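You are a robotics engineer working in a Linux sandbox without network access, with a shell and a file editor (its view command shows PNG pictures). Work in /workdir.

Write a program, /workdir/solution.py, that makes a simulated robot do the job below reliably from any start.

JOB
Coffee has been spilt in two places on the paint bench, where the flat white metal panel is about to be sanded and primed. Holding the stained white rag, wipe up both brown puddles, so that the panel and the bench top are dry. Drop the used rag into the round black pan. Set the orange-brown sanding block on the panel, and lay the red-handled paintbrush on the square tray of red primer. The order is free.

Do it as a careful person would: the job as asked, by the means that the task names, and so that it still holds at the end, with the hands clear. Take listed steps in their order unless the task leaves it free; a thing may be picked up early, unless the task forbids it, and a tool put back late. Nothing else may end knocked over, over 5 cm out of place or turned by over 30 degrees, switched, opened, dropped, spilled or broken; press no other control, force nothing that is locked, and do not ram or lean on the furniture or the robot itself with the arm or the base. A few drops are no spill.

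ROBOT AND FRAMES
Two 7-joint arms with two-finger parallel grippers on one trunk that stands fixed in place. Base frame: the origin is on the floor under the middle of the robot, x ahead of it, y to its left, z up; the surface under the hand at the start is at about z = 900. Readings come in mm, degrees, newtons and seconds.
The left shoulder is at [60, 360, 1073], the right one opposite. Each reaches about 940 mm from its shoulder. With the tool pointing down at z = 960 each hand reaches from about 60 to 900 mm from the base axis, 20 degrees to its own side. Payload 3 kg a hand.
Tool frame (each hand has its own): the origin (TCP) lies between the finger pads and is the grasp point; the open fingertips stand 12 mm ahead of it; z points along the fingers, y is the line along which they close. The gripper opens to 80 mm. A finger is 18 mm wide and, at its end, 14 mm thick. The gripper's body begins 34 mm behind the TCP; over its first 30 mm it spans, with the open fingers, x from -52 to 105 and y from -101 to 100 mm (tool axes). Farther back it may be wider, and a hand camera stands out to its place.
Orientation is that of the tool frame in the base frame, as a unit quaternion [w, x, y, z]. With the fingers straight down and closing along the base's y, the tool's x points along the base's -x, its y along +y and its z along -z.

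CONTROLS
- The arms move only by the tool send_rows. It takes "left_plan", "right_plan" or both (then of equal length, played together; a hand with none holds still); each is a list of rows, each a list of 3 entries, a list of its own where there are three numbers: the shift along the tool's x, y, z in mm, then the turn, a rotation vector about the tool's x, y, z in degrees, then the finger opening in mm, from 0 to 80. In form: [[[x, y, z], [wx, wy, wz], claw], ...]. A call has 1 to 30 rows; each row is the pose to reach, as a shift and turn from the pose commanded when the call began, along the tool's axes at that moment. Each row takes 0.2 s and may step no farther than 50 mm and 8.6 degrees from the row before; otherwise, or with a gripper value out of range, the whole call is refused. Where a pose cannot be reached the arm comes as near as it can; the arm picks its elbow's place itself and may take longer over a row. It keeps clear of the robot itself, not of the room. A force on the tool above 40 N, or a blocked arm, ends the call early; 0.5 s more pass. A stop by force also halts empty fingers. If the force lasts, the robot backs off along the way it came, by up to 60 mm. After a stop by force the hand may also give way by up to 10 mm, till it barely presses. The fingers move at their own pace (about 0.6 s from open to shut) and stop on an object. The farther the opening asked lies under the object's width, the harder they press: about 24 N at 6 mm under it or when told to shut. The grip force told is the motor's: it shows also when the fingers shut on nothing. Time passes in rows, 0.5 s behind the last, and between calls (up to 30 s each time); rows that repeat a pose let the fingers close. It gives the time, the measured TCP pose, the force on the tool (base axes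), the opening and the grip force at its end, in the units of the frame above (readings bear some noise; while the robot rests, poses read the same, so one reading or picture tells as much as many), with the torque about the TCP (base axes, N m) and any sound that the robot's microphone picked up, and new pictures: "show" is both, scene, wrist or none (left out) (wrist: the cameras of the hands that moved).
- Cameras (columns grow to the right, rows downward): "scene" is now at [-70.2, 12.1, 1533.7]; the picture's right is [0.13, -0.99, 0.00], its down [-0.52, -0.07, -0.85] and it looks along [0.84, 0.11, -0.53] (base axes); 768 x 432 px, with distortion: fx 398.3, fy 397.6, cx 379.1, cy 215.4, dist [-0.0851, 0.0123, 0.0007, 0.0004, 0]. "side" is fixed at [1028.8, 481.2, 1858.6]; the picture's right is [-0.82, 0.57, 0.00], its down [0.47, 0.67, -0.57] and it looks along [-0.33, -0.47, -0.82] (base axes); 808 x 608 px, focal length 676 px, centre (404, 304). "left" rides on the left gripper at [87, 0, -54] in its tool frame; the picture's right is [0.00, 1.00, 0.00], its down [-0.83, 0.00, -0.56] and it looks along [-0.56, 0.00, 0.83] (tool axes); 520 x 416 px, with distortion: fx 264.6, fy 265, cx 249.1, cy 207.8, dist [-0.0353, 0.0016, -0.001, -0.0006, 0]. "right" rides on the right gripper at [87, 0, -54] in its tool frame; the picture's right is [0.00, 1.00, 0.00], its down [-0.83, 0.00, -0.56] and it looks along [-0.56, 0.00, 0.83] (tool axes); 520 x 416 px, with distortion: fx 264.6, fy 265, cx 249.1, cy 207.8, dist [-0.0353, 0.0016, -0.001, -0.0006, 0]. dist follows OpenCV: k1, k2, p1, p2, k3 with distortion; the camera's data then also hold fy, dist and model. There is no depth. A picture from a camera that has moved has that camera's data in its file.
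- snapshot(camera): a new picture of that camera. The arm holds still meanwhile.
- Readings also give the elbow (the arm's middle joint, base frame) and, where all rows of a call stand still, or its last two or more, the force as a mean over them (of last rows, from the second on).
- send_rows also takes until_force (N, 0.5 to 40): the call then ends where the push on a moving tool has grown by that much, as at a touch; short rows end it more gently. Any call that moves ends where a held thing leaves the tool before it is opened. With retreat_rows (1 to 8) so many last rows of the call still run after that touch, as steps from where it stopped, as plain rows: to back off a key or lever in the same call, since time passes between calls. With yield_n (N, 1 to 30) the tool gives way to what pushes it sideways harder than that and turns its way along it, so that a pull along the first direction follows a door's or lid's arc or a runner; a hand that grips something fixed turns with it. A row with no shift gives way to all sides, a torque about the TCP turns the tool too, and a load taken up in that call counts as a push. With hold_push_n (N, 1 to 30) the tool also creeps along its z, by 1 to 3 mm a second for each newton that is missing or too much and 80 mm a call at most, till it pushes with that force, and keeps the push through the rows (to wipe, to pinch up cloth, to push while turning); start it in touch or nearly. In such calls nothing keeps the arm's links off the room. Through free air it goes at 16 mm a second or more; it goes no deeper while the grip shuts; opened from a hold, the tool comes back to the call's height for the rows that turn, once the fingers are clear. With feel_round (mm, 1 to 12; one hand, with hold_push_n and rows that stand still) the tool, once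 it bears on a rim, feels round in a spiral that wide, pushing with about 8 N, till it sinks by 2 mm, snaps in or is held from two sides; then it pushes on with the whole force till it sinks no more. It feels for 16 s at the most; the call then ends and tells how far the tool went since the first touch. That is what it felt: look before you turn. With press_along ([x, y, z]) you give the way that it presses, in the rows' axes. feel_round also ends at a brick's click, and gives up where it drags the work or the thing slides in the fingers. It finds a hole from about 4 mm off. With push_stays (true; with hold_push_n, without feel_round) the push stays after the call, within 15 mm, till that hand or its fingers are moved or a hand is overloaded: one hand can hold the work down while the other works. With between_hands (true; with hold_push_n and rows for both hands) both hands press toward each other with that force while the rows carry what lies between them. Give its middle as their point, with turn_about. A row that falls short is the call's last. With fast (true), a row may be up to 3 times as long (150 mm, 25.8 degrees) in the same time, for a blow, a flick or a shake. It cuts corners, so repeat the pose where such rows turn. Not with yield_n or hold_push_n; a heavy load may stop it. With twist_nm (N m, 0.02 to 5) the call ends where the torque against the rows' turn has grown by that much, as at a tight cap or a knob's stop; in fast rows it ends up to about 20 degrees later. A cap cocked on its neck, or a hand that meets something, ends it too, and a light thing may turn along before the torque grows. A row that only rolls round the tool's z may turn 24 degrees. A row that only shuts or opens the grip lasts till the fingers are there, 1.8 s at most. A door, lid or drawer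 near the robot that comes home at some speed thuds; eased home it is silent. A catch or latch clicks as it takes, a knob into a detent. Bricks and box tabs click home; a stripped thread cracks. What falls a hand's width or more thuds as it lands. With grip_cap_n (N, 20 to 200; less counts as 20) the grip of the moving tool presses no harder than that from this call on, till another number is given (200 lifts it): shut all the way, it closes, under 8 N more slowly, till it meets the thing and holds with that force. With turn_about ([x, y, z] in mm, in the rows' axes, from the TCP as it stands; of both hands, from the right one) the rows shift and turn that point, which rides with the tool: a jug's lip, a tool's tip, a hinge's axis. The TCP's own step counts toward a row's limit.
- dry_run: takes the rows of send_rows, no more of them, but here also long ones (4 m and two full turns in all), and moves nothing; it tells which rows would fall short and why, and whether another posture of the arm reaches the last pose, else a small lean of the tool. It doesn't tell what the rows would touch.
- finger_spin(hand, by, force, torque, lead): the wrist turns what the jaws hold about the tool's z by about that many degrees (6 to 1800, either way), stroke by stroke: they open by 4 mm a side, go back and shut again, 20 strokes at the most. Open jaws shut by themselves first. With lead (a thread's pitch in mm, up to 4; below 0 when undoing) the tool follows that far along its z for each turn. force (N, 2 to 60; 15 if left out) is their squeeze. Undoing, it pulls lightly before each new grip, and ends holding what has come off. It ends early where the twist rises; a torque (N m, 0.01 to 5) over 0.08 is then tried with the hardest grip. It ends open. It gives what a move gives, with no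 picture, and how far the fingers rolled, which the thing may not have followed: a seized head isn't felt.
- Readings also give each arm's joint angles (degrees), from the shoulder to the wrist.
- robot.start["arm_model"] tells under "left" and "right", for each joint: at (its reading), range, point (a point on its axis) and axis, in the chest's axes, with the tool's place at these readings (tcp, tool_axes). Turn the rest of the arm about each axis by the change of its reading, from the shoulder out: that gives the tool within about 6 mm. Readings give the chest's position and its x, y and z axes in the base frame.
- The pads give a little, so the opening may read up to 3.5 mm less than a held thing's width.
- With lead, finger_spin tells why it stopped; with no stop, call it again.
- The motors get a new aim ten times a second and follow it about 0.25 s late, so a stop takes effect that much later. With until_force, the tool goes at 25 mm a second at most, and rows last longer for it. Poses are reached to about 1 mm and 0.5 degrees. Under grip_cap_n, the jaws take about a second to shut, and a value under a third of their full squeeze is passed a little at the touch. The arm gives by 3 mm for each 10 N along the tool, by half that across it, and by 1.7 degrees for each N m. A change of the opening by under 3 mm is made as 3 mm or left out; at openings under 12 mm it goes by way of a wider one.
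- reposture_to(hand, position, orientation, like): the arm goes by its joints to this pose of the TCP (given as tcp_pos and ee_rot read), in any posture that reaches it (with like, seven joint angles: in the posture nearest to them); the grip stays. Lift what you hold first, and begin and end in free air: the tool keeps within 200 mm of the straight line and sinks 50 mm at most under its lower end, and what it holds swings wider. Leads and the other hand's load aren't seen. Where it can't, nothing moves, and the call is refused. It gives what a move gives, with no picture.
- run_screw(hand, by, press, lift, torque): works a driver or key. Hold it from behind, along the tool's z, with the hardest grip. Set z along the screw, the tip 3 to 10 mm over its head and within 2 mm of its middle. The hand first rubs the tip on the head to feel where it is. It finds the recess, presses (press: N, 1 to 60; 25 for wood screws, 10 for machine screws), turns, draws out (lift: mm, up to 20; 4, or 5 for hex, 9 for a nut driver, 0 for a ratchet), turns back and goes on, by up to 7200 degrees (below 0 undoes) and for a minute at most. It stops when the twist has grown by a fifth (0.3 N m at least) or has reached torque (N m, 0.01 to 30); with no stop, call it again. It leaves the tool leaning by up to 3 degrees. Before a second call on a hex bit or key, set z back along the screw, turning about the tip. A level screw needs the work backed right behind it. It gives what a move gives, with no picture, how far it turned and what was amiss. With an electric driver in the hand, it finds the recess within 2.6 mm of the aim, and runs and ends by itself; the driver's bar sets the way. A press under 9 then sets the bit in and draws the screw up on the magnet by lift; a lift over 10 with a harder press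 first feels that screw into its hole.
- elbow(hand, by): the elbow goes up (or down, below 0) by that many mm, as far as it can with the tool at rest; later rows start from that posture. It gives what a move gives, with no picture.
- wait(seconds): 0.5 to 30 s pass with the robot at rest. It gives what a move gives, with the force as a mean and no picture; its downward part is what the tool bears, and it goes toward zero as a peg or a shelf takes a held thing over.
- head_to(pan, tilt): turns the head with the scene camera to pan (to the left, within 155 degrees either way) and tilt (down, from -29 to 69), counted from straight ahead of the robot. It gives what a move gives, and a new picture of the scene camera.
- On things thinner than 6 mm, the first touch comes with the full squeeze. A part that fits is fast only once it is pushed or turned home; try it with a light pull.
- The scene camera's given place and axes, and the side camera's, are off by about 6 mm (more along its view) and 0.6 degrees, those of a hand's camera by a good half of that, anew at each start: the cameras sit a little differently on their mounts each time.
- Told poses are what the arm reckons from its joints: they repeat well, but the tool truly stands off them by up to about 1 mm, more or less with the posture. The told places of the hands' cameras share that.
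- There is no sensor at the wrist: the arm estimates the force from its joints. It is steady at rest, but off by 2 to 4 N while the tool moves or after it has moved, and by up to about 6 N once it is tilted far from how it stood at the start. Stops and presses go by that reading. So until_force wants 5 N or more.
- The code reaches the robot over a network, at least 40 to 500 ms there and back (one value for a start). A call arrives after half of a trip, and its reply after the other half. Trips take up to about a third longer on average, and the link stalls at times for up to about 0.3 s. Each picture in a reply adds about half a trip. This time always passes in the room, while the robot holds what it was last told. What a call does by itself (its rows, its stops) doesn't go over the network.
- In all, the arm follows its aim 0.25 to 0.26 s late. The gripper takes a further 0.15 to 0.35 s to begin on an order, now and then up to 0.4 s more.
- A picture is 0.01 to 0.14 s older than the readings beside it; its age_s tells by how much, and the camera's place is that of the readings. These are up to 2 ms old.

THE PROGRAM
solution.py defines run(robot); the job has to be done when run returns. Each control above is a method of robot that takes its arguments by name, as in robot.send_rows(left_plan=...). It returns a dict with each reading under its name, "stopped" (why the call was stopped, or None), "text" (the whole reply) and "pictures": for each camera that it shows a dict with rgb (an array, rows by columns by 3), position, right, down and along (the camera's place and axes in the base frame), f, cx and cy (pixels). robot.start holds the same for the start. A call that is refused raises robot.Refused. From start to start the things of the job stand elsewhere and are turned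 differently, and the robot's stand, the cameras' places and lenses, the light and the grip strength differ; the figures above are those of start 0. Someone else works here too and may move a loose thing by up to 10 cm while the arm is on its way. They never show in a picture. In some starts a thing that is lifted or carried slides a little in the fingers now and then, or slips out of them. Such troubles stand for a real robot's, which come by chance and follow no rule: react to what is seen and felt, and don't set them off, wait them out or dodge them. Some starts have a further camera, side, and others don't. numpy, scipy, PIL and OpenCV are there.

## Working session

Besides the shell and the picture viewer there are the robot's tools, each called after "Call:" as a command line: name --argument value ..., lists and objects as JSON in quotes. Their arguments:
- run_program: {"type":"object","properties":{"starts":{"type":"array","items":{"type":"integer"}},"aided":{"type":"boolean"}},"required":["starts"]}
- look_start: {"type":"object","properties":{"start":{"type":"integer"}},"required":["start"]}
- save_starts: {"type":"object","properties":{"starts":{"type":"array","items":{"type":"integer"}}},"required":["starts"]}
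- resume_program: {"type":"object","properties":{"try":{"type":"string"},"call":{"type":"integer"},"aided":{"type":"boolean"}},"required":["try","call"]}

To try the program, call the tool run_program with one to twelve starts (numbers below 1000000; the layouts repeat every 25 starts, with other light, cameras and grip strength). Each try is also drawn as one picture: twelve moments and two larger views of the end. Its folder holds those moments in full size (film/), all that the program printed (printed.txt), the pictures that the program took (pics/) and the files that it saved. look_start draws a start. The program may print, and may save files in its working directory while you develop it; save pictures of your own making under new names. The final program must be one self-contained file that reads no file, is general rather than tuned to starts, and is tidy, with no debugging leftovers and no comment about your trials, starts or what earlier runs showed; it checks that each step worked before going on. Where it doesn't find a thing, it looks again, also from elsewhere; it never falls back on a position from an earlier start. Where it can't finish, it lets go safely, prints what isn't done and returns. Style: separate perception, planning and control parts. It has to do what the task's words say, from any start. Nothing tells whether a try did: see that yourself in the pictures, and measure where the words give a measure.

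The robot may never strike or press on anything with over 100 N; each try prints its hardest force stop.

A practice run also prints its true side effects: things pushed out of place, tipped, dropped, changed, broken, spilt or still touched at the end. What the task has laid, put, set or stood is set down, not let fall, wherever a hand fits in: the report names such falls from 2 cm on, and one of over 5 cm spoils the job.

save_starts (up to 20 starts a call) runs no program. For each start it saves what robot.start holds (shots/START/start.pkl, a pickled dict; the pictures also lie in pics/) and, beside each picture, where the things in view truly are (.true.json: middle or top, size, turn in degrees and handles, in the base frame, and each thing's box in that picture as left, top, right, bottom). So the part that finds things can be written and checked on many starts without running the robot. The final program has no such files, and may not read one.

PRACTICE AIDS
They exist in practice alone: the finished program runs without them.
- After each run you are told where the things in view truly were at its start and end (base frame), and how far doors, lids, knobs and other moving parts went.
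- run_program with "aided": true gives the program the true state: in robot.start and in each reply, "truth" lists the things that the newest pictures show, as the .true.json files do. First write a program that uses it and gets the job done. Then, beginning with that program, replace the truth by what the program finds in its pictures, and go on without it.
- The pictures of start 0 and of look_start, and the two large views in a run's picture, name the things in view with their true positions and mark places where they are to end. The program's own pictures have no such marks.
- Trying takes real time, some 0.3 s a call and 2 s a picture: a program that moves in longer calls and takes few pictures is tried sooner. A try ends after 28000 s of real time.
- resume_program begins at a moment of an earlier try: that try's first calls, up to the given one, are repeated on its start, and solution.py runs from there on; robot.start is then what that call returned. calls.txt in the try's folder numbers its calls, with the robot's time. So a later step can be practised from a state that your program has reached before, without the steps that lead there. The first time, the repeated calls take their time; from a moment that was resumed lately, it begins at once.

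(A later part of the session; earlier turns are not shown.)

Call:
run_program --starts '[0,2,20]' --aided true

```text
start 0: the program ran to its end; ended at 263 s after 98 calls; force stops 0; side effects: none; picture: runs/007_start0/film.png
truly, at the start (base frame, mm): shop rag middle [970.0, -251.0, 901.0], its own corners [[867.0, -179.0, 901.0], [900.0, -353.0, 901.0], [1070.0, -318.0, 903.0], [1042.0, -150.0, 901.0]], 100% lying open; oil drain pan middle [770.0, -310.0, 930.0], turned 90.0 degrees; sanding block middle [617.0, 437.0, 915.0], turned -93.0 degrees; trailer door patch middle [590.0, -120.0, 906.0], turned -90.0 degrees; paint brush middle [496.0, 283.0, 908.0], turned -92.0 degrees; primer tray middle [710.0, 180.0, 908.0], turned 90.0 degrees; paint mixer lid middle [907.0, 480.0, 1157.0], turned to -0.0 degrees (shut 0.0, open 100.0); spray gun middle [990.0, 181.0, 999.0], turned -90.0 degrees
truly, at the end (base frame, mm): shop rag middle [784.0, -299.0, 916.0], its own corners [[701.0, -330.0, 905.0], [737.0, -308.0, 905.0], [782.0, -302.0, 905.0], [818.0, -268.0, 905.0]], 30% lying open; oil drain pan middle [770.0, -310.0, 930.0], turned 90.0 degrees; sanding block middle [590.0, -120.0, 927.0], turned -90.0 degrees; trailer door patch middle [590.0, -120.0, 906.0], turned -90.0 degrees; paint brush middle [710.0, 180.0, 923.0], turned -90.0 degrees; primer tray middle [710.0, 180.0, 908.0], turned 90.0 degrees
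truly, parts that move: paint mixer lid turns from 0 (shut) to 100 (open) degrees: -0 at the start, -0 to -0 on the way, -0 at the end; spray gun trigger turns from 0 (shut) to 22 (open) degrees: -0 at the start, -0 to -0 on the way, -0 at the end; paint mixer timer dial turns from 0 (shut) to 180 (open) degrees: 0 at the start, 0 to 0 on the way, 0 at the end; paint bench disc drawer slides from 0 (shut) to 359 (open) mm: 0 at the start, 0 to 0 on the way, 0 at the end; paint bench buckle drawer slides from 0 (shut) to 359 (open) mm: 0 at the start, 0 to 0 on the way, 0 at the end
pinch [ 932.6 -225.5  914.9  180.    31.    -0. ] [-32. -32.]
touch [ 930.1 -225.7  917.1  179.8   31.1   -0.1] planned 914.9213502826159 idle 2.3
width 2.6
wipe [ 590.  -120.   930.   158.4    0.     0. ]
   gap 9.2 push 0.6 w 2.6
   gap 4.6 push 1.9 w 3.0
   gap 2.1 push -1.6 w 3.0
   gap -0.4 push -1.3 w 2.6
   gap -0.5 push 2.2 w 2.6
   gap -0.5 push -0.6 w 2.6
wipe [790.  -20.  921.6 189.   18.1   8.4]
   gap 5.5 push -0.5 w 2.6
   gap 2.8 push -0.5 w 2.6
   gap 0.3 push 0.2 w 2.6
   gap -0.5 push 0.3 w 2.6
   gap -0.5 push -0.8 w 2.6
   gap -0.5 push -1.2 w 2.6
grasp sanding block [616.5 427.  917.  -93.   -0.   -0. ] 10.0 0.0 0.0 0.46
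gripped 62.2 left 0.2424922775281309
place [ 590. -130.  929.  -90.    0.   -0.]
hover {'name': 'sanding block', 'centre': [590.0, -119.0, 963.0], 'size': [110.0, 62.0, 30.0], 'yaw': -90.0, 'tilt': 0, 'foot_top_z': [948.0, 978.0]} 62.2
set 4.120679555607324
end {'name': 'sanding block', 'centre': [590.0, -120.0, 927.0], 'size': [110.0, 62.0, 30.0], 'yaw': -90.0, 'tilt': 0, 'foot_top_z': [912.0, 942.0]}
grasp paintbrush [495.  255.  914.5 -92.   -0.   -0. ] 28.0 0.0 0.0 0.3
gripped 50.3 left 0.7553656814012102
place [710.  152.  930.5 -90.   -0.   -0. ]
hover {'name': 'paint brush', 'centre': [710.0, 179.0, 957.0], 'size': [220.0, 51.0, 17.0], 'yaw': -90.0, 'tilt': 2, 'foot_top_z': [944.0, 970.0], 'handles': [[710.0, 243.0, 954.0]]} 50.3
set 4.050925820105819
end {'name': 'paint brush', 'centre': [710.0, 180.0, 923.0], 'size': [220.0, 51.0, 17.0], 'yaw': -90.0, 'tilt': 1, 'foot_top_z': [913.0, 933.0], 'handles': [[709.0, 244.0, 923.0]]}

start 2: the program ran to its end; ended at 328 s after 111 calls; force stops 0; side effects: white rag was laid on the spill, not wiped over it; picture: runs/007_start2/film.png
truly, at the start (base frame, mm): shop rag middle [721.0, -369.0, 901.0], its own corners [[698.0, -245.0, 901.0], [599.0, -391.0, 901.0], [743.0, -487.0, 903.0], [843.0, -349.0, 901.0]], 100% lying open; oil drain pan middle [537.0, -269.0, 930.0], turned 45.0 degrees; sanding block middle [952.0, 426.0, 915.0], turned -83.0 degrees; trailer door patch middle [544.0, -7.0, 906.0], turned -135.0 degrees; paint brush middle [713.0, 187.0, 908.0], turned 39.0 degrees; primer tray middle [841.0, 120.0, 908.0], turned 45.0 degrees
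truly, at the end (base frame, mm): shop rag middle [719.0, -355.0, 902.0], its own corners [[670.0, -245.0, 901.0], [606.0, -410.0, 901.0], [772.0, -453.0, 902.0], [829.0, -316.0, 917.0]], 96% lying open; oil drain pan middle [537.0, -269.0, 930.0], turned 45.0 degrees; sanding block middle [544.0, -7.0, 927.0], turned -135.0 degrees; trailer door patch middle [544.0, -7.0, 906.0], turned -135.0 degrees; paint brush middle [843.0, 119.0, 924.0], turned -180.0 degrees; primer tray middle [841.0, 120.0, 908.0], turned 45.0 degrees
truly, parts that move: spray gun trigger turns from 0 (shut) to 22 (open) degrees: -0 at the start, -0 to -0 on the way, -0 at the end; paint mixer timer dial turns from 0 (shut) to 180 (open) degrees: 0 at the start, 0 to 0 on the way, 0 at the end; paint bench disc drawer slides from 0 (shut) to 359 (open) mm: 0 at the start, 0 to 0 on the way, 0 at the end; paint mixer lid turns from 0 (shut) to 100 (open) degrees: -0 at the start, -0 to -0 on the way, -0 at the end; paint bench buckle drawer slides from 0 (shut) to 359 (open) mm: 0 at the start, 0 to 0 on the way, 0 at the end
pinch [ 721. -369.  912.  165.    0.   -0.] [0. 0.]
touch [ 721.4 -369.   914.4  165.1   -0.1    0.1] planned 912.0 idle 0.0
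width 0.0
wipe [544.   -7.  930.  185.1   0.    0. ]
   gap 5.5 push -2.1 w 0.0
   gap 2.8 push 0.2 w 0.0
   gap 0.2 push 0.6 w 0.0
   gap -0.5 push -0.9 w 0.0
   gap -0.5 push 1.1 w 0.0
   gap -0.5 push 0.1 w 0.0
wipe [756.1 -77.7 920.  186.1   9.3   3.8]
   gap 5.0 push -0.2 w 0.0
   gap 2.5 push 0.0 w 0.0
   gap 0.0 push -0.8 w 0.0
   gap -0.5 push -0.1 w 0.0
   gap -0.5 push -1.2 w 0.0
   gap -0.5 push -2.0 w 0.0
no way to take the sanding block
slide [ 952.   426.   945.7 -159.8   38.8   17.9] [-105.2  -76.4]
touch [ 952.2  425.5  945.3 -159.7   39.    17.8] idle -0.2
slid [ 848.6  350.   945.1 -159.7   39.    17.8] [2.9, 1.6, 4.8]
after slide {'name': 'sanding block', 'centre': [849.0, 350.0, 915.0], 'size': [110.0, 62.0, 30.0], 'yaw': -76.0, 'tilt': 0, 'foot_top_z': [900.0, 930.0]}
grasp sanding block [849.  350.  917.  -76.    3.6 -14.6] 0.0 15.0 0.0 0.98
gripped 62.0 left 0.519615242270672
place [ 544.    -7.   929.  -135.   -10.6  -10.6]
hover {'name': 'sanding block', 'centre': [544.0, -8.0, 962.0], 'size': [110.0, 62.0, 30.0], 'yaw': -134.0, 'tilt': 0, 'foot_top_z': [946.0, 977.0]} 62.0
set 4.130375285612696
end {'name': 'sanding block', 'centre': [544.0, -7.0, 927.0], 'size': [110.0, 62.0, 30.0], 'yaw': -135.0, 'tilt': 0, 'foot_top_z': [912.0, 942.0]}
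grasp paintbrush [ 734.8  204.6  915.6 -141.    -5.8   -4.7] 28.0 -7.5 180.0 0.72
gripped 50.3 left 0.9259241272070265
place [813.  120.  931.6   0.    7.5  -0. ]
hover {'name': 'paint brush', 'centre': [842.0, 120.0, 953.0], 'size': [220.0, 51.0, 17.0], 'yaw': 180.0, 'tilt': 8, 'foot_top_z': [930.0, 976.0], 'handles': [[906.0, 120.0, 943.0]]} 50.2
set 5.561291677896102
end {'name': 'paint brush', 'centre': [843.0, 119.0, 924.0], 'size': [220.0, 51.0, 17.0], 'yaw': -180.0, 'tilt': 1, 'foot_top_z': [914.0, 933.0], 'handles': [[908.0, 120.0, 923.0]]}

start 20: the program ran to its end; ended at 206 s after 66 calls; force stops 0; side effects: white rag was laid on the spill, not wiped over it; picture: runs/007_start20/film.png
truly, at the start (base frame, mm): shop rag middle [685.0, -333.0, 901.0], its own corners [[663.0, -210.0, 901.0], [563.0, -356.0, 901.0], [708.0, -452.0, 903.0], [807.0, -313.0, 901.0]], 100% lying open; oil drain pan middle [502.0, -233.0, 930.0], turned 45.0 degrees; sanding block middle [961.0, 261.0, 915.0], turned -107.0 degrees; trailer door patch middle [509.0, 28.0, 906.0], turned -135.0 degrees; paint brush middle [675.0, 239.0, 908.0], turned -167.0 degrees; primer tray middle [806.0, 156.0, 908.0], turned 45.0 degrees
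truly, at the end (base frame, mm): shop rag middle [686.0, -356.0, 901.0], its own corners [[663.0, -233.0, 901.0], [564.0, -379.0, 901.0], [709.0, -474.0, 904.0], [807.0, -333.0, 901.0]], 100% lying open; oil drain pan middle [502.0, -233.0, 930.0], turned 45.0 degrees; sanding block middle [961.0, 261.0, 915.0], turned -107.0 degrees; trailer door patch middle [509.0, 28.0, 906.0], turned -135.0 degrees; paint brush middle [675.0, 239.0, 908.0], turned -167.0 degrees; primer tray middle [806.0, 156.0, 908.0], turned 45.0 degrees
truly, parts that move: spray gun trigger turns from 0 (shut) to 22 (open) degrees: -0 at the start, -0 to -0 on the way, -0 at the end; paint mixer lid turns from 0 (shut) to 100 (open) degrees: -0 at the start, -0 to -0 on the way, -0 at the end; paint mixer timer dial turns from 0 (shut) to 180 (open) degrees: 0 at the start, 0 to 0 on the way, 0 at the end
pinch [ 685. -333.  912.    0.   -0.   -0.] [0. 0.]
touch [ 685.1 -333.1  914.1    0.1    0.1   -0.1] planned 912.0 idle 1.6
width 0.0
wipe [509.   28.  930.    9.8   0.    0. ]
   gap 5.2 push -1.0 w 0.0
   gap 2.6 push -0.3 w 0.0
   gap 0.1 push 0.9 w 0.0
   gap -0.5 push -0.4 w 0.0
   gap -0.5 push 0.1 w 0.0
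   gap -0.5 push -1.4 w 0.0
wipe [721.1 -42.7 918.  189.6   0.    0. ]
   gap 5.0 push -1.4 w 0.0
   gap 2.5 push 0.7 w 0.0
   gap 0.0 push -1.6 w 0.0
   gap -0.5 push -1.1 w 0.0
   gap -0.5 push -1.8 w 0.0
   gap -0.5 push -1.0 w 0.0
no way to take the sanding block
TROUBLE no way to draw the sanding block nearer  in (job.clean, lambda: job.put(BLOCK, PANEL, block_grips()), lambda: job.put(BRUSH, TRAY, brush_grips())):
                                    ~~~~~~~^^^^^^^^^^^^^^^^^^^^^^^^^^^^^
  File "solution.py", line 910, in put
    self.shift_nearer(hand, thing, support, grips)
    ~~~~~~~~~~~~~~~~~^^^^^^^^^^^^^^^^^^^^^^^^^^^^^
  File "solution.py", line 878, in shift_nearer
    pose, shift = self.planner(hand).slide(hand.pose, thing, support, grips, 80)
                  ~~~~~~~~~~~~~~~~~~~~~~~~^^^^^^^^^^^^^^^^^^^^^^^^^^^^^^^^^^^^^^
  File "solution.py", line 602, in slide
    raise Trouble(f"no way to draw the {thing.shape.name} nearer")
<run_path>.Trouble: no way to draw the sanding block nearer
```

```bash
cd /workdir; ls . src runs runs/007_start20; wc -l src/*; head -14 runs/007_start20/calls.txt; python3 - <<'E'
import pickle
for s in (0,2,20):
    L=pickle.load(open(f'/workdir/runs/007_start{s}/log.pkl','rb'))
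    print(s,len(L),[(l['cam'][0],l['tag']) for l in L if l['tag'] in('pre rag','held rag')])
E
```

```text
.:
pics
runs
scratch
shots
solution.py
src
start0
tools

runs:
003_start4
004_start4
005_start2
006_start4
007_start0
007_start2
007_start20

runs/007_start20:
calls.txt
film
film.png
log.pkl
pics
printed.txt
solution.py

src:
a_geometry.py
c_planning.py
d_control.py
dev.py
e_job_stub.py
exp1.py
exp2.py
exp3.py
exp4.py
explib.py
  242 src/a_geometry.py
  383 src/c_planning.py
  104 src/d_control.py
   30 src/dev.py
  229 src/e_job_stub.py
   28 src/exp1.py
   23 src/exp2.py
   27 src/exp3.py
   24 src/exp4.py
   52 src/explib.py
 1142 total
1 2.6 s send_rows
2 5.4 s send_rows
3 6.5 s head_to
4 6.7 s snapshot
5 6.8 s snapshot
6 13.1 s send_rows
7 13.1 s snapshot
8 16.9 s send_rows
9 17.0 s snapshot
10 21.7 s send_rows
11 21.8 s snapshot
12 23.0 s send_rows
13 25.8 s send_rows
14 26.8 s send_rows
0 29 [('r', 'pre rag'), ('r', 'held rag')]
2 31 [('r', 'pre rag'), ('r', 'held rag')]
20 19 [('r', 'pre rag'), ('r', 'held rag')]
```

View /workdir/runs/007_start0/film.png

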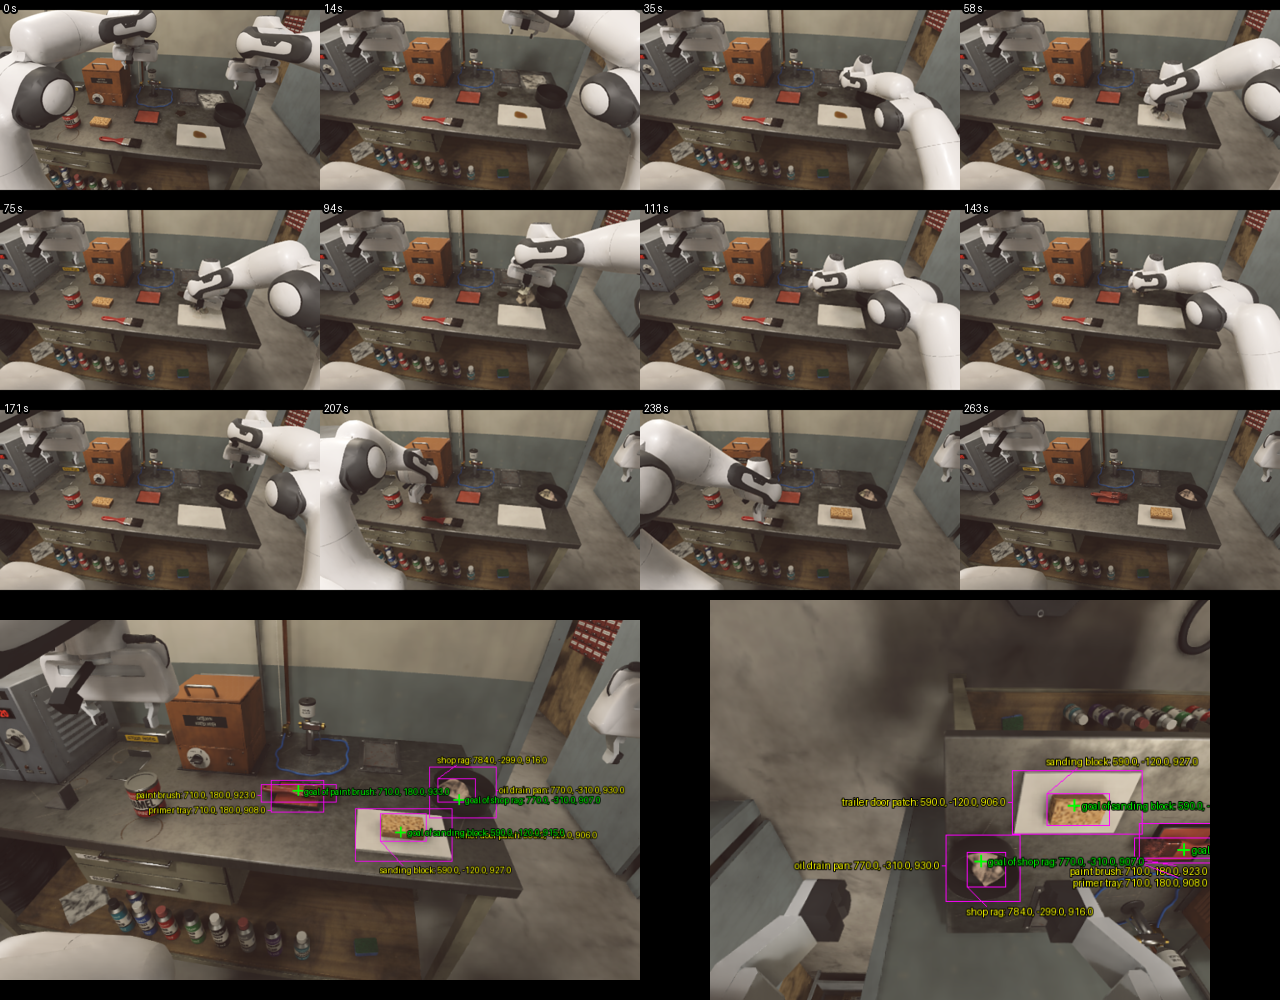

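```bash
cd /workdir; ls; wc -l src/*.py; cat src/a_geometry.py
```

```text
pics
runs
scratch
shots
solution.py
src
start0
tools
  242 src/a_geometry.py
  383 src/c_planning.py
  104 src/d_control.py
   30 src/dev.py
  229 src/e_job_stub.py
   28 src/exp1.py
   23 src/exp2.py
   27 src/exp3.py
   24 src/exp4.py
   52 src/explib.py
 1142 total
"""Wipe up two coffee puddles, bin the rag, and put the paintbrush and the sanding block in place.

Parts: geometry (shared), perception (pictures to things), planning (things to hand poses),
control (hand poses to robot calls) and the job (steps, checks and retries).
Lengths are in mm, angles in degrees and forces in newtons, all in the base frame.
"""
import itertools
import math
from dataclasses import dataclass, replace

import cv2
import numpy as np
from scipy import ndimage
from scipy.spatial import ConvexHull
from scipy.spatial.transform import Rotation

SIDES = ("left", "right")
BENCH_Z = 900.0


class Trouble(Exception):
    """A step did not go as planned."""


# ======================================================================================
# Geometry
# ======================================================================================

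@dataclass(frozen=True)
class Shape:
    """An upright box or cylinder; `extras` are further boxes (length, width, z from, z to)."""
    name: str
    length: float
    width: float
    height: float
    round: bool = False
    extras: tuple = ()

    def outline(self, grow=0.0):
        if self.round:
            return ring(self.length / 2 + grow, 24)
        half = np.array([self.length, self.width]) / 2 + grow
        return half * [[1, 1], [-1, 1], [-1, -1], [1, -1]]


RAG = Shape("rag", 176, 176, 4)
PAN = Shape("pan", 180, 180, 60, round=True)
PANEL = Shape("panel", 240, 160, 12)
TRAY = Shape("tray", 140, 120, 16)
BLOCK = Shape("sanding block", 110, 62, 30)
BRUSH = Shape("paintbrush", 220, 51, 17)
CAN = Shape("paint can", 90, 90, 100, round=True, extras=((100, 100, 0, 108),))
MIXER = Shape("paint mixer", 232, 232, 260, extras=((294, 294, 20, 92), (256, 256, 0, 315)))
JOB_SHAPES = (RAG, PAN, PANEL, TRAY, BLOCK, BRUSH)


@dataclass(frozen=True)
class Thing:
    """A shape at a place: the middle of its underside and the heading of its long axis."""
    shape: Shape
    xy: np.ndarray
    yaw: float = 0.0
    base: float = BENCH_Z

    @property
    def top(self):
        return self.base + self.shape.height

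    def to_world(self, local):
        return self.xy + turned(local, self.yaw)

    def to_local(self, xy):
        return turned(np.asarray(xy) - self.xy, -self.yaw)

    def outline(self, grow=0.0):
        return self.to_world(self.shape.outline(grow))

    def corners(self, grow=0.0):
        outline = self.outline(grow)
        return np.vstack([at_height(outline, self.base - grow), at_height(outline, self.top + grow)])

    def distance(self, points):
        """Signed distance from points (..., 3) to the thing."""
        return solid_distance(self.shape, self.to_local(points[..., :2]), points[..., 2] - self.base)

    def margin(self, xy):
        """How far points (..., 2) lie inside the footprint."""
        return -flat_distance(self.to_local(xy), self.shape.length, self.shape.width, self.shape.round)


def flat_distance(xy, length, width, is_round):
    if is_round:
        return np.linalg.norm(xy, axis=-1) - length / 2
    dx, dy = np.abs(xy[..., 0]) - length / 2, np.abs(xy[..., 1]) - width / 2
    return np.hypot(np.maximum(dx, 0), np.maximum(dy, 0)) + np.minimum(np.maximum(dx, dy), 0)


def solid_distance(shape, xy, z):
    nearest = np.inf
    for length, width, low, high in ((shape.length, shape.width, 0, shape.height),) + shape.extras:
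        flat, upright = flat_distance(xy, length, width, shape.round), np.maximum(z - high, low - z)
        outside = np.hypot(np.maximum(flat, 0), np.maximum(upright, 0))
        nearest = np.minimum(nearest, outside + np.minimum(np.maximum(flat, upright), 0))
    return nearest


def heading(degrees):
    angle = np.radians(degrees)
    return np.stack([np.cos(angle), np.sin(angle)], -1)


def bearing(xy):
    return np.degrees(np.arctan2(xy[..., 1], xy[..., 0]))


def turned(xy, degrees):
    xy, angle = np.asarray(xy, float), np.radians(degrees)
    cos, sin = np.cos(angle), np.sin(angle)
    return np.stack([cos * xy[..., 0] - sin * xy[..., 1], sin * xy[..., 0] + cos * xy[..., 1]], -1)


def wrapped(degrees, period=360.0):
    return (degrees + period / 2) % period - period / 2


def ring(radius, count):
    return radius * heading(np.arange(count) * 360.0 / count)


def unit(vectors):
    return vectors / np.maximum(np.linalg.norm(vectors, axis=-1, keepdims=True), 1e-9)


def apart(a, b):
    return float(np.linalg.norm(np.asarray(a) - b))


def at_height(xy, z):
    xy = np.asarray(xy, float)
    return np.concatenate([xy, np.broadcast_to(z, xy.shape[:-1])[..., None]], -1)


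def combinations(*choices):
    """Every combination of the choices, as one array per choice."""
    return [grid.ravel().astype(float) for grid in np.meshgrid(*choices, indexing="ij")]


# A hand pose is [x, y, z, yaw, lean x, lean y]: the tool points down, is turned by yaw (not
# wrapped, so that it follows the last joint), and then leans its fingers toward (lean x, lean y).
TOOL_DOWN = np.diag([-1.0, 1.0, -1.0])


def make_poses(position, yaw, lean):
    return np.column_stack([position, yaw, lean])


def tool_axes(poses):
    """Rotation matrices (..., 3, 3) of hand poses (..., 6)."""
    flat = np.asarray(poses, float).reshape(-1, 6)
    zero = np.zeros(len(flat))
    lean = Rotation.from_rotvec(np.column_stack([flat[:, 5], -flat[:, 4], zero]), degrees=True)
    turn = Rotation.from_rotvec(np.column_stack([zero, zero, flat[:, 3]]), degrees=True)
    return ((lean * turn).as_matrix() @ TOOL_DOWN).reshape(np.shape(poses)[:-1] + (3, 3))


def pose_from_axes(position, axes):
    fingers = axes[:, 2]
    lean = unit(fingers[:2]) * math.degrees(math.acos(np.clip(-fingers[2], -1, 1)))
    level = TOOL_DOWN @ tool_axes([0, 0, 0, 0, *lean]).T @ axes @ TOOL_DOWN
    return np.array([*position, bearing(level[:2, 0]), *lean])


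def shifted(poses, offset):
    moved = np.array(poses, float)
    moved[..., :3] += offset
    return moved


def raised(poses, height):
    return shifted(poses, [0, 0, height])


def backed_off(poses, distance):
    return shifted(poses, -distance * tool_axes(poses)[..., 2])


# The hand as boxes in its tool frame: (x range, y range, z range).
HAND_BOXES = (((-21, 21), (-101, 101), (-108, -34)),
              ((74, 110), (-16, 16), (-82, -47)),
              ((21, 80), (-6, 6), (-100, -68)),
              ((-52, -30), (-18, 18), (-84, -44)))
CAMERA_AT = np.array([87.0, 0.0, -54.0])
CAMERA_AXES = np.array([[0, 1, 0], [-0.826, 0, -0.563], [-0.563, 0, 0.826]])


def finger_boxes(opening):
    inner = opening / 2
    return [((-9, 9), (sign * (inner + near), sign * (inner + far)), depth)
            for sign in (-1, 1) for near, far, depth in ((0, 14, (-8, 12)), (7, 27, (-34, -8)))]


def box_points(box, spacing=math.inf):
    """Points along the edges of a box."""
    axes = [np.linspace(low, high, max(1, math.ceil(abs(high - low) / spacing)) + 1) for low, high in box]
    points = np.array(list(itertools.product(*axes)))
    on_face = sum(np.isin(points[:, i], box[i]).astype(int) for i in range(3))
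    return points[on_face >= 2]


def tip_drop(poses, opening):
    """How far the lowest corner of the fingers lies under the tool's origin."""
    corners = np.vstack([box_points(box) for box in finger_boxes(opening)])
    return -(tool_axes(poses)[..., 2, :] @ corners.T).min(-1)


@dataclass(frozen=True)
class Load:
    """What a hand holds: its shape, and where the tool sits on it."""
    shape: Shape
    height: float
    along: float = 0.0
    tilt: float = 0.0
    flip: float = 0.0
    hangs: bool = False

    def place(self, poses):
        """Middle, heading and underside of the load for hand poses (..., 6)."""
        yaw = poses[..., 3] - self.flip
        return poses[..., :2] - self.along * heading(yaw), yaw, poses[..., 2] - self.height

    def thing(self, pose):
        xy, yaw, base = self.place(pose)
        return Thing(self.shape, xy, float(yaw), float(base))


def holding_poses(xy, yaw, base, height, along, tilt, flip):
    """Hand poses that hold a level thing `along` its long axis, tilted about the closing line."""
    yaw, base, height, along, tilt, flip = np.broadcast_arrays(
        np.atleast_1d(yaw), base, height, along, tilt, flip)
    axis = heading(yaw)
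    return make_poses(at_height(xy + along[:, None] * axis, base + height), yaw + flip, tilt[:, None] * axis)
```

```bash
cd /workdir; cat src/c_planning.py
```

```text
# ======================================================================================
# Planning
# ======================================================================================

BLOCKED = 1e4
APPROACH = 100.0


class World:
    """The things as last seen, and the room that is known to be free round them."""

    def __init__(self, free_places):
        self.things = {}
        self.free_places = list(free_places)
        self.bench_points = []
        self._fence()

    def __getitem__(self, shape):
        return self.things[shape.name]

    def __contains__(self, shape):
        return shape.name in self.things

    def note(self, thing):
        self.things[thing.shape.name] = thing
        if thing.shape in JOB_SHAPES:
            self.free_places.append(thing.xy)
        self.bench_points.extend(thing.outline(-thing.shape.width / 8))
        self._fence()

    def forget(self, shape):
        self.things.pop(shape.name, None)

    def _fence(self):
        self._room = ConvexHull(np.vstack([xy + ring(140, 12) for xy in self.free_places])).equations
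        self._bench = ConvexHull(self.bench_points).equations if self.bench_points else None

    def room_margin(self, xy):
        return -(xy @ self._room[:, :2].T + self._room[:, 2]).max(-1)

    def bench_margin(self, xy):
        """How far points lie inside the part of the bench that the things span."""
        return -(xy @ self._bench[:, :2].T + self._bench[:, 2]).max(-1)

    def distance(self, points, skip=()):
        nearest = np.full(points.shape[:-1], np.inf)
        for thing in self.things.values():
            if thing.shape.name not in skip:
                nearest = np.minimum(nearest, thing.distance(points))
        return nearest


class Arm:
    """Reach and joint limits of one arm, reckoned for the posture with the elbow up."""
    FOREARM_KINK = math.radians(12.1)

    def __init__(self, side, start):
        model = start["arm_model"][side]
        points, tcp = np.array(model["point"], float), np.array(model["tcp"], float)
        last_axis = np.array(model["axis"][6], float)
        self.side = side
        self.sign = 1.0 if side == "left" else -1.0
        self.shoulder = np.array(start["chest position"]) + points[0] @ np.array(start["chest axes"])
        self.upper, self.fore = apart(points[3], points[1]), apart(points[5], points[3])
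        self.tool_length = abs((tcp - points[5]) @ last_axis)
        self.wrist_offset = float(np.linalg.norm(np.cross(tcp - points[5], last_axis)))
        self.roll_range = model["range"][6]

    def azimuth(self, xy):
        return bearing(xy - self.shoulder[:2])

    def span(self, xy):
        return apart(xy, self.shoulder[:2])

    def unwound(self, poses, roll=None):
        """The same poses with the yaw that the last joint can take, or the one nearest to `roll`."""
        poses = np.array(poses, float)
        middle = self.azimuth(poses[..., :2]) + self.sign * (np.mean(self.roll_range) if roll is None else roll)
        poses[..., 3] = middle + wrapped(poses[..., 3] - middle)
        return poses

    def posture(self, poses, axes):
        """Elbow, wrist, the wrist's bend and the last joint's angle."""
        fingers = axes[:, :, 2]
        hub = poses[:, :3] - self.tool_length * fingers
        forearm = at_height(unit(hub[:, :2] - self.shoulder[:2]), 0.0)
        for _ in range(4):
            back = -unit(forearm - (forearm * fingers).sum(1, keepdims=True) * fingers)
            wrist = hub + self.wrist_offset * back
            line = wrist - self.shoulder
            stretch = np.linalg.norm(line, axis=1)
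            level = at_height(unit(line[:, :2]), 0.0)
            rise = np.arcsin(line[:, 2] / stretch)
            sweep = (stretch ** 2 + self.upper ** 2 - self.fore ** 2) / (2 * stretch * self.upper)
            pitch = rise + np.arccos(np.clip(sweep, -1, 1))
            elbow = self.shoulder + self.upper * (np.cos(pitch)[:, None] * level + np.outer(np.sin(pitch), [0, 0, 1]))
            pitch = np.arcsin(unit(wrist - elbow)[:, 2]) - self.FOREARM_KINK
            forearm = np.cos(pitch)[:, None] * level + np.outer(np.sin(pitch), [0, 0, 1])
        bend = np.degrees(np.arccos(np.clip((forearm * fingers).sum(1), -1, 1)))
        bend *= np.sign((np.cross(forearm, fingers) * np.cross(level, [0, 0, -1.0])).sum(1))
        twist = np.degrees(np.arctan2((back * axes[:, :, 1]).sum(1), (back * axes[:, :, 0]).sum(1)))
        plain = poses[:, 3] - self.azimuth(poses[:, :2])
        return elbow, wrist, bend, self.sign * (plain + wrapped(twist - plain))

    def strain(self, wrist, bend, roll):
        stretch = np.linalg.norm(wrist - self.shoulder, axis=1)
        slack = self.upper + self.fore - stretch
        play = np.minimum(roll - self.roll_range[0], self.roll_range[1] - roll)
        return (shortfall(slack, 7, 35) + shortfall(stretch, 235, 290)
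                + shortfall(bend, 12, 32) + shortfall(play, 8, 25))

    def rest_pose(self):
        ahead = self.shoulder + [300, self.sign * 30, 230]
        return np.array([*ahead, 0.0, 0.0, 0.0])


def shortfall(value, least, enough):
    """Cost: 0 from `enough` on, 1 at `least`, and prohibitive below it."""
    lack = np.clip((enough - value) / (enough - least), 0, None)
    return np.where(lack > 1, BLOCKED * lack, lack ** 2)


def travel(poses, start):
    change = np.abs(poses - start)
    return change[..., :3].sum(-1) / 4000 + change[..., 3] / 900 + change[..., 4:].sum(-1) / 600


def cheapest(cost, what):
    best = int(np.argmin(cost))
    if not cost[best] < BLOCKED:
        raise Trouble(f"no way to {what}")
    return best


class Planner:
    """Chooses poses and paths for one arm."""
    BODY = np.vstack([box_points(box, 26) for box in HAND_BOXES])
    FLANGE = np.array([[0, 0, -135, 48], [0, 0, -175, 50], [0, 0, -215, 58], [0, 0, -255, 55],
                       [48, 48, -122, 22], [48, -48, -122, 22]], float)

    def __init__(self, arm, world):
        self.arm, self.world = arm, world

    def cost(self, poses, opening, load=None, touch=(), enough=25.0):
        """Strain and nearness to things; fingers and load may touch the bench and `touch`, if given."""
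        poses = np.atleast_2d(poses)
        axes = tool_axes(poses)
        elbow, wrist, bend, roll = self.arm.posture(poses, axes)
        cost = self.arm.strain(wrist, bend, roll)
        fit = np.flatnonzero(cost < BLOCKED)
        for part in np.array_split(fit, len(fit) // 1500 + 1):
            cost[part] += self._nearness(poses[part], axes[part], elbow[part], wrist[part],
                                         opening, load, touch, enough)
        return cost

    def _nearness(self, poses, axes, elbow, wrist, opening, load, touch, enough):
        def placed(points):
            return poses[:, None, :3] + np.einsum("nij,kj->nki", axes, points)

        def gap(points, skip=(), bench=True):
            distance = self.world.distance(points, skip)
            return np.minimum(distance, points[..., 2] - BENCH_Z) if bench else distance

        names = [shape.name for shape in touch]
        body, flange = placed(self.BODY), placed(self.FLANGE[:, :3])
        forearm = wrist[:, None] + np.linspace(0, 1, 8)[:, None] * (elbow - wrist)[:, None]
        links = np.minimum((gap(flange) - self.FLANGE[:, 3]).min(1), gap(forearm).min(1) - 75)
        room = np.minimum(self.world.room_margin(body[..., :2]).min(1),
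                          (self.world.room_margin(flange[..., :2]) - self.FLANGE[:, 3]).min(1))
        fingers = placed(np.vstack([box_points(box) for box in finger_boxes(opening)]))
        cost = (shortfall(np.minimum(gap(body).min(1), links), 4, enough) + shortfall(room, 0, 20)
                + shortfall(gap(fingers, names, not touch).min(1), 3, 12))
        if load is not None:
            xy, yaw, base = load.place(poses)
            cost += shortfall(self.world.bench_margin(xy), -12, 0)
            if not (load.hangs and touch):
                outline = load.shape.outline()
                rim = np.vstack([outline + share * (np.roll(outline, 1, 0) - outline)
                                 for share in np.arange(0, 1, 1 if load.shape.round else 0.125)])
                under = at_height(xy[:, None] + turned(rim, yaw[:, None]), base[:, None])
                least = -45 if load.hangs else 3
                cost += shortfall(gap(under, names, not touch).min(1), least, 14)
        return cost

    def route(self, start, goal, opening, load=None):
        """Waypoints from start to goal: straight if that is clear, else over or round what is in the way."""
        def detour(pose, height, inward):
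            via = shifted(pose, [*(-inward * heading(self.arm.azimuth(pose[:2]))), 0])
            via[2] = max(via[2], height)
            return via

        top = max(start[2], goal[2])
        routes = [[goal]]
        for rise, first, last in itertools.product((0, 35, 80, 150), (0, 70, 170), (0, 70, 170)):
            leave, arrive = detour(start, top + rise, first), detour(goal, top + rise, last)
            routes.append([leave, arrive, goal])
            if load is None or load.hangs:
                routes.append([leave, np.r_[(leave[:4] + arrive[:4]) / 2, 0, 0], arrive, goal])
        ends = self.cost([start, goal], opening, load, enough=35)
        allowance = 1.05 * ends.max() if ends.max() >= BLOCKED else 0.0
        costs = []
        for waypoints in routes:
            legs = list(zip([start] + waypoints, waypoints))
            samples = np.vstack([np.linspace(a, b, 3 + int(60 * travel(b, a) + apart(a[:3], b[:3]) / 25))
                                 for a, b in legs])
            along = self.cost(samples, opening, load, enough=35)
            worst = along.max() if along.max() > allowance else along[along < BLOCKED].max(initial=1.0)
            costs.append(worst + np.minimum(along, 3).mean() + sum(travel(b, a) for a, b in legs))
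            if len(costs) == 1 and worst <= min(ends.max(), 1.0) + 0.05:
                break
        return routes[cheapest(np.array(costs), "get there")]

    def attitudes(self, xy, leans, step=15, sideways=(0,)):
        """Yaws and leans (outward, sideways) for a hand near xy."""
        azimuth = self.arm.azimuth(xy)
        roll, outward, side = combinations(np.arange(*self.arm.roll_range, step), leans, sideways)
        return azimuth + self.arm.sign * roll, turned(np.column_stack([outward, side]), azimuth)

    def viewpoint(self, start, target, radius, opening, load=None, avoid=()):
        """A pose from which the hand's camera sees the disc round `target`, unlike those to avoid."""
        yaw, lean = self.attitudes(target[:2], (-30, -15, 0, 15, 30, 40), step=20)
        aims = [(0, -0.15), (0, -0.35)]
        if load is not None:
            aims += [(0, -0.5), (-0.55, -0.4), (0.55, -0.4), (-0.62, -0.1), (0.62, -0.1)]
        ranges = np.array([2.3, 2.9, 3.7, 4.8]) * max(radius, 100)
        which, aim, distance = combinations(range(len(yaw)), range(len(aims)), ranges)
        which, aim = which.astype(int), aim.astype(int)
        poses = make_poses(np.zeros((len(which), 3)), yaw[which], lean[which])
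        axes = tool_axes(poses)
        sight = np.einsum("nij,nj->ni", axes, unit(at_height(aims, 1.0) @ CAMERA_AXES)[aim])
        camera = target - distance[:, None] * sight
        poses[:, :3] = camera - axes @ CAMERA_AT
        slant = np.degrees(np.arccos(-sight[:, 2]))
        keep = slant < 56
        poses, axes, camera, slant, distance = (a[keep] for a in (poses, axes, camera, slant, distance))
        hidden = self._hidden(poses, axes, camera, target, radius, opening, load)
        cost = 4 * hidden + (slant / 55) ** 2 + distance / 500 + 1.5 * travel(poses, start)
        for earlier in avoid:
            cost += 2 * np.clip(1 - np.linalg.norm(camera - earlier, axis=1) / 160, 0, None)
        shortlist = np.argsort(cost)[:2500]
        cost = cost[shortlist] + self.cost(poses[shortlist], opening, load, enough=50)
        return poses[shortlist[cheapest(cost, "look there")]]

    def _hidden(self, poses, axes, camera, target, radius, opening, load):
        """The share of the disc that is out of the picture or behind the fingers, the load or a tall thing."""
        disc = target + at_height(np.vstack([ring(radius, 10), ring(radius / 2, 5)]), 0.0)
        rays = disc - camera[:, None]
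        seen = np.einsum("nki,nij->nkj", rays, axes) @ CAMERA_AXES.T
        u, v = seen[..., 0] / seen[..., 2], seen[..., 1] / seen[..., 2]
        hidden = (seen[..., 2] <= 0) | (np.abs(u) > 0.88) | (np.abs(v) > 0.72)
        hidden |= (v > 0.24) & (np.abs(u) > opening / 200 - 0.06)
        points = camera[:, None, None] + np.linspace(0.15, 0.9, 7)[:, None] * rays[:, :, None]
        for thing in self.world.things.values():
            if thing.shape.height > 40 and apart(thing.xy, target[:2]) > 30:
                hidden |= (thing.distance(points) < 0).any(-1)
        if load is not None:
            xy, yaw, base = (part[:, None, None] for part in load.place(poses))
            local = turned(points[..., :2] - xy, -yaw)
            hidden |= (solid_distance(load.shape, local, points[..., 2] - base) < 22).any(-1)
        return hidden.mean(1)

    def reach(self, start, points, opening, load=None, touch=(), tip=False, leans=(-20, -10, 0, 10, 20, 30, 40)):
        """The attitude that best serves all the points, as one pose per point.

        With `tip`, the points are for the lowest corner of the fingers.
        """
        points = np.atleast_2d(points)
        yaw, lean = self.attitudes(points[0, :2], leans)
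        poses = np.stack([make_poses(np.tile(point, (len(yaw), 1)), yaw, lean) for point in points], 1)
        if tip:
            poses[..., 2] += tip_drop(poses, opening)
        cost = self.cost(poses.reshape(-1, 6), opening, load, touch).reshape(len(yaw), -1).max(1)
        cost += np.linalg.norm(lean, axis=1) / 60 + travel(poses[:, 0], start)
        return poses[cheapest(cost, "reach there")]

    def _approach_cost(self, poses, opening, touch):
        cost = self.cost(poses, opening, touch=touch, enough=16)
        for distance in (0.3 * APPROACH, 0.65 * APPROACH, APPROACH):
            fit = np.flatnonzero(cost < BLOCKED)
            if len(fit):
                cost[fit] = np.maximum(cost[fit], self.cost(backed_off(poses[fit], distance), opening,
                                                            touch=touch, enough=16))
        return cost

    def pinch(self, start, spots, demerit, floor, opening, touch):
        """A pose that sets both fingertips down on one of the spots; also returns the spot's index."""
        spot, yaw, tilt = combinations(range(len(spots)), np.arange(0, 360, 15), (-20, -10, 0, 10, 18, 25, 31, 37))
        spot = spot.astype(int)
        poses = self.arm.unwound(make_poses(at_height(spots[spot], floor), yaw, -tilt[:, None] * heading(yaw)))
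        poses[:, 2] += tip_drop(poses, opening)
        cost = self._approach_cost(poses, opening, touch)
        best = cheapest(cost + demerit[spot] + np.abs(tilt) / 50 + travel(poses, start), "pinch the rag")
        return poses[best], spot[best]

    def grasp(self, start, thing, support, grips, opening):
        """The grip on a thing with which it can also be set on its support: (pose, load, cost)."""
        (height, along, tilt, flip), demerit = grips
        picks = self.arm.unwound(holding_poses(thing.xy, thing.yaw, thing.base, height, along, tilt, flip))
        cost = self._approach_cost(picks, opening, (thing.shape,)) + demerit + travel(picks, start)
        cost += shortfall(height - tip_drop(picks, opening), 1.5, 1.6)
        choices = []
        for index in np.argsort(cost)[:24]:
            if cost[index] >= min([BLOCKED] + [choice[2] for choice in choices]):
                break
            load = Load(thing.shape, height[index], along[index], tilt[index], flip[index])
            _, place_cost = self._placings(picks[index], load, support, opening)
            choices.append((picks[index], load, cost[index] + place_cost.min()))
        return choices[cheapest(np.array([choice[2] for choice in choices] + [BLOCKED]),
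                                f"take the {thing.shape.name}")]

    def _placings(self, start, load, support, opening):
        turn, shift = combinations(np.arange(0, 360, 15), (0, 15, 28))
        xy = support.xy - shift[:, None] * heading(self.arm.azimuth(support.xy))
        poses = self.arm.unwound(holding_poses(xy, support.yaw + turn, support.top,
                                               load.height, load.along, load.tilt, load.flip))
        touch = (support.shape, load.shape)
        cost = np.maximum.reduce([self.cost(poses, opening, load, touch, enough=16),
                                  self.cost(raised(poses, 35), opening, load, touch, enough=16),
                                  self.cost(backed_off(poses, APPROACH), opening, None, touch, enough=16)])
        askew = np.abs(wrapped(turn, 180))
        return poses, cost + askew / 300 + shift / 35 + travel(poses, start)

    def placing(self, start, load, support, opening):
        """The pose that sets the load on the middle of its support."""
        poses, cost = self._placings(start, load, support, opening)
        return poses[cheapest(cost, f"set the {load.shape.name} on the {support.shape.name}")]

    def slide(self, start, thing, support, grips, opening):
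        """Shut fingertips on a thing's top, drawing it to where it can be taken: (touch pose, shift)."""
        direction, length = combinations(np.arange(0, 360, 18), (55, 90, 130, 170, 210))
        shifts = length[:, None] * heading(direction)
        options = []
        for shift in shifts:
            moved = replace(thing, xy=thing.xy + shift)
            swept = np.vstack([at_height(thing.outline() + share * shift, thing.base + 8)
                               for share in np.linspace(0, 1, 6)])
            gaps = self.world.distance(swept, [thing.shape.name]).reshape(6, -1).min(1)
            if gaps[1:].min() < min(gaps[0] + 2, 12) or self.world.bench_margin(moved.xy) < 25:
                continue
            self.world.things[thing.shape.name] = moved
            try:
                ease = self.grasp(start, moved, support, grips, opening)[2]
                options.append((ease + np.linalg.norm(shift) / 200 + float(shortfall(gaps[-1], 0, 40)), shift))
            except Trouble:
                continue
            finally:
                self.world.things[thing.shape.name] = thing
        for _, shift in sorted(options, key=lambda option: option[0]):
            yaw, lean = self.attitudes(thing.xy, (0, 12, 22, 32, 40, 47), sideways=(-15, 0, 15))
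            poses = make_poses(np.tile([*thing.xy, thing.top], (len(yaw), 1)), yaw, lean)
            poses[:, 2] += tip_drop(poses, 0)
            cost = np.maximum.reduce(
                [self._approach_cost(poses, 0, (thing.shape,))]
                + [self.cost(shifted(poses, [*(share * shift), 0]), 0, touch=(thing.shape,)) for share in (0.5, 1)])
            across = np.abs((unit(lean) * heading(yaw + 90)).sum(1)) * np.linalg.norm(lean, axis=1)
            cost += np.linalg.norm(lean, axis=1) / 80 + across / 25 + travel(poses, start)
            if cost.min() < BLOCKED:
                return poses[np.argmin(cost)], shift
        raise Trouble(f"no way to draw the {thing.shape.name} nearer")


def block_grips():
    height, along, tilt, flip = combinations((17, 21), np.arange(-30, 31, 10), np.arange(-30, 31, 7.5), (0, 180))
    return (height, along, tilt, flip), np.abs(along) / 70 + np.abs(tilt) / 60 + (height - 17) / 20


def brush_grips():
    """Across the metal ferrule, near the brush's point of balance, or else across the handle."""
    along, tilt, flip = combinations((28, -62), np.arange(-30, 31, 7.5), (0, 180))
    height = 2.5 + tip_drop(holding_poses(np.zeros(2), 0 * tilt, 0, 0, 0, tilt, flip), 0)
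    return (height, along, tilt, flip), np.abs(tilt) / 60 + np.where(along < 0, 1.0, 0.0)


def wiping_loops(centre, radius, within=None):
    """Loops of points that widen round a puddle and close in again, kept on the thing it lies on."""
    radii = np.array([0.35, 0.7, 1.0, 1.0, 0.65, 0.3]) * radius
    loops = [centre + ring(r, 12) for r in radii]
    if within is not None:
        half = np.array([within.shape.length, within.shape.width]) / 2 - 22
        loops = [within.to_world(np.clip(within.to_local(loop), -half, half)) for loop in loops]
    return loops
```

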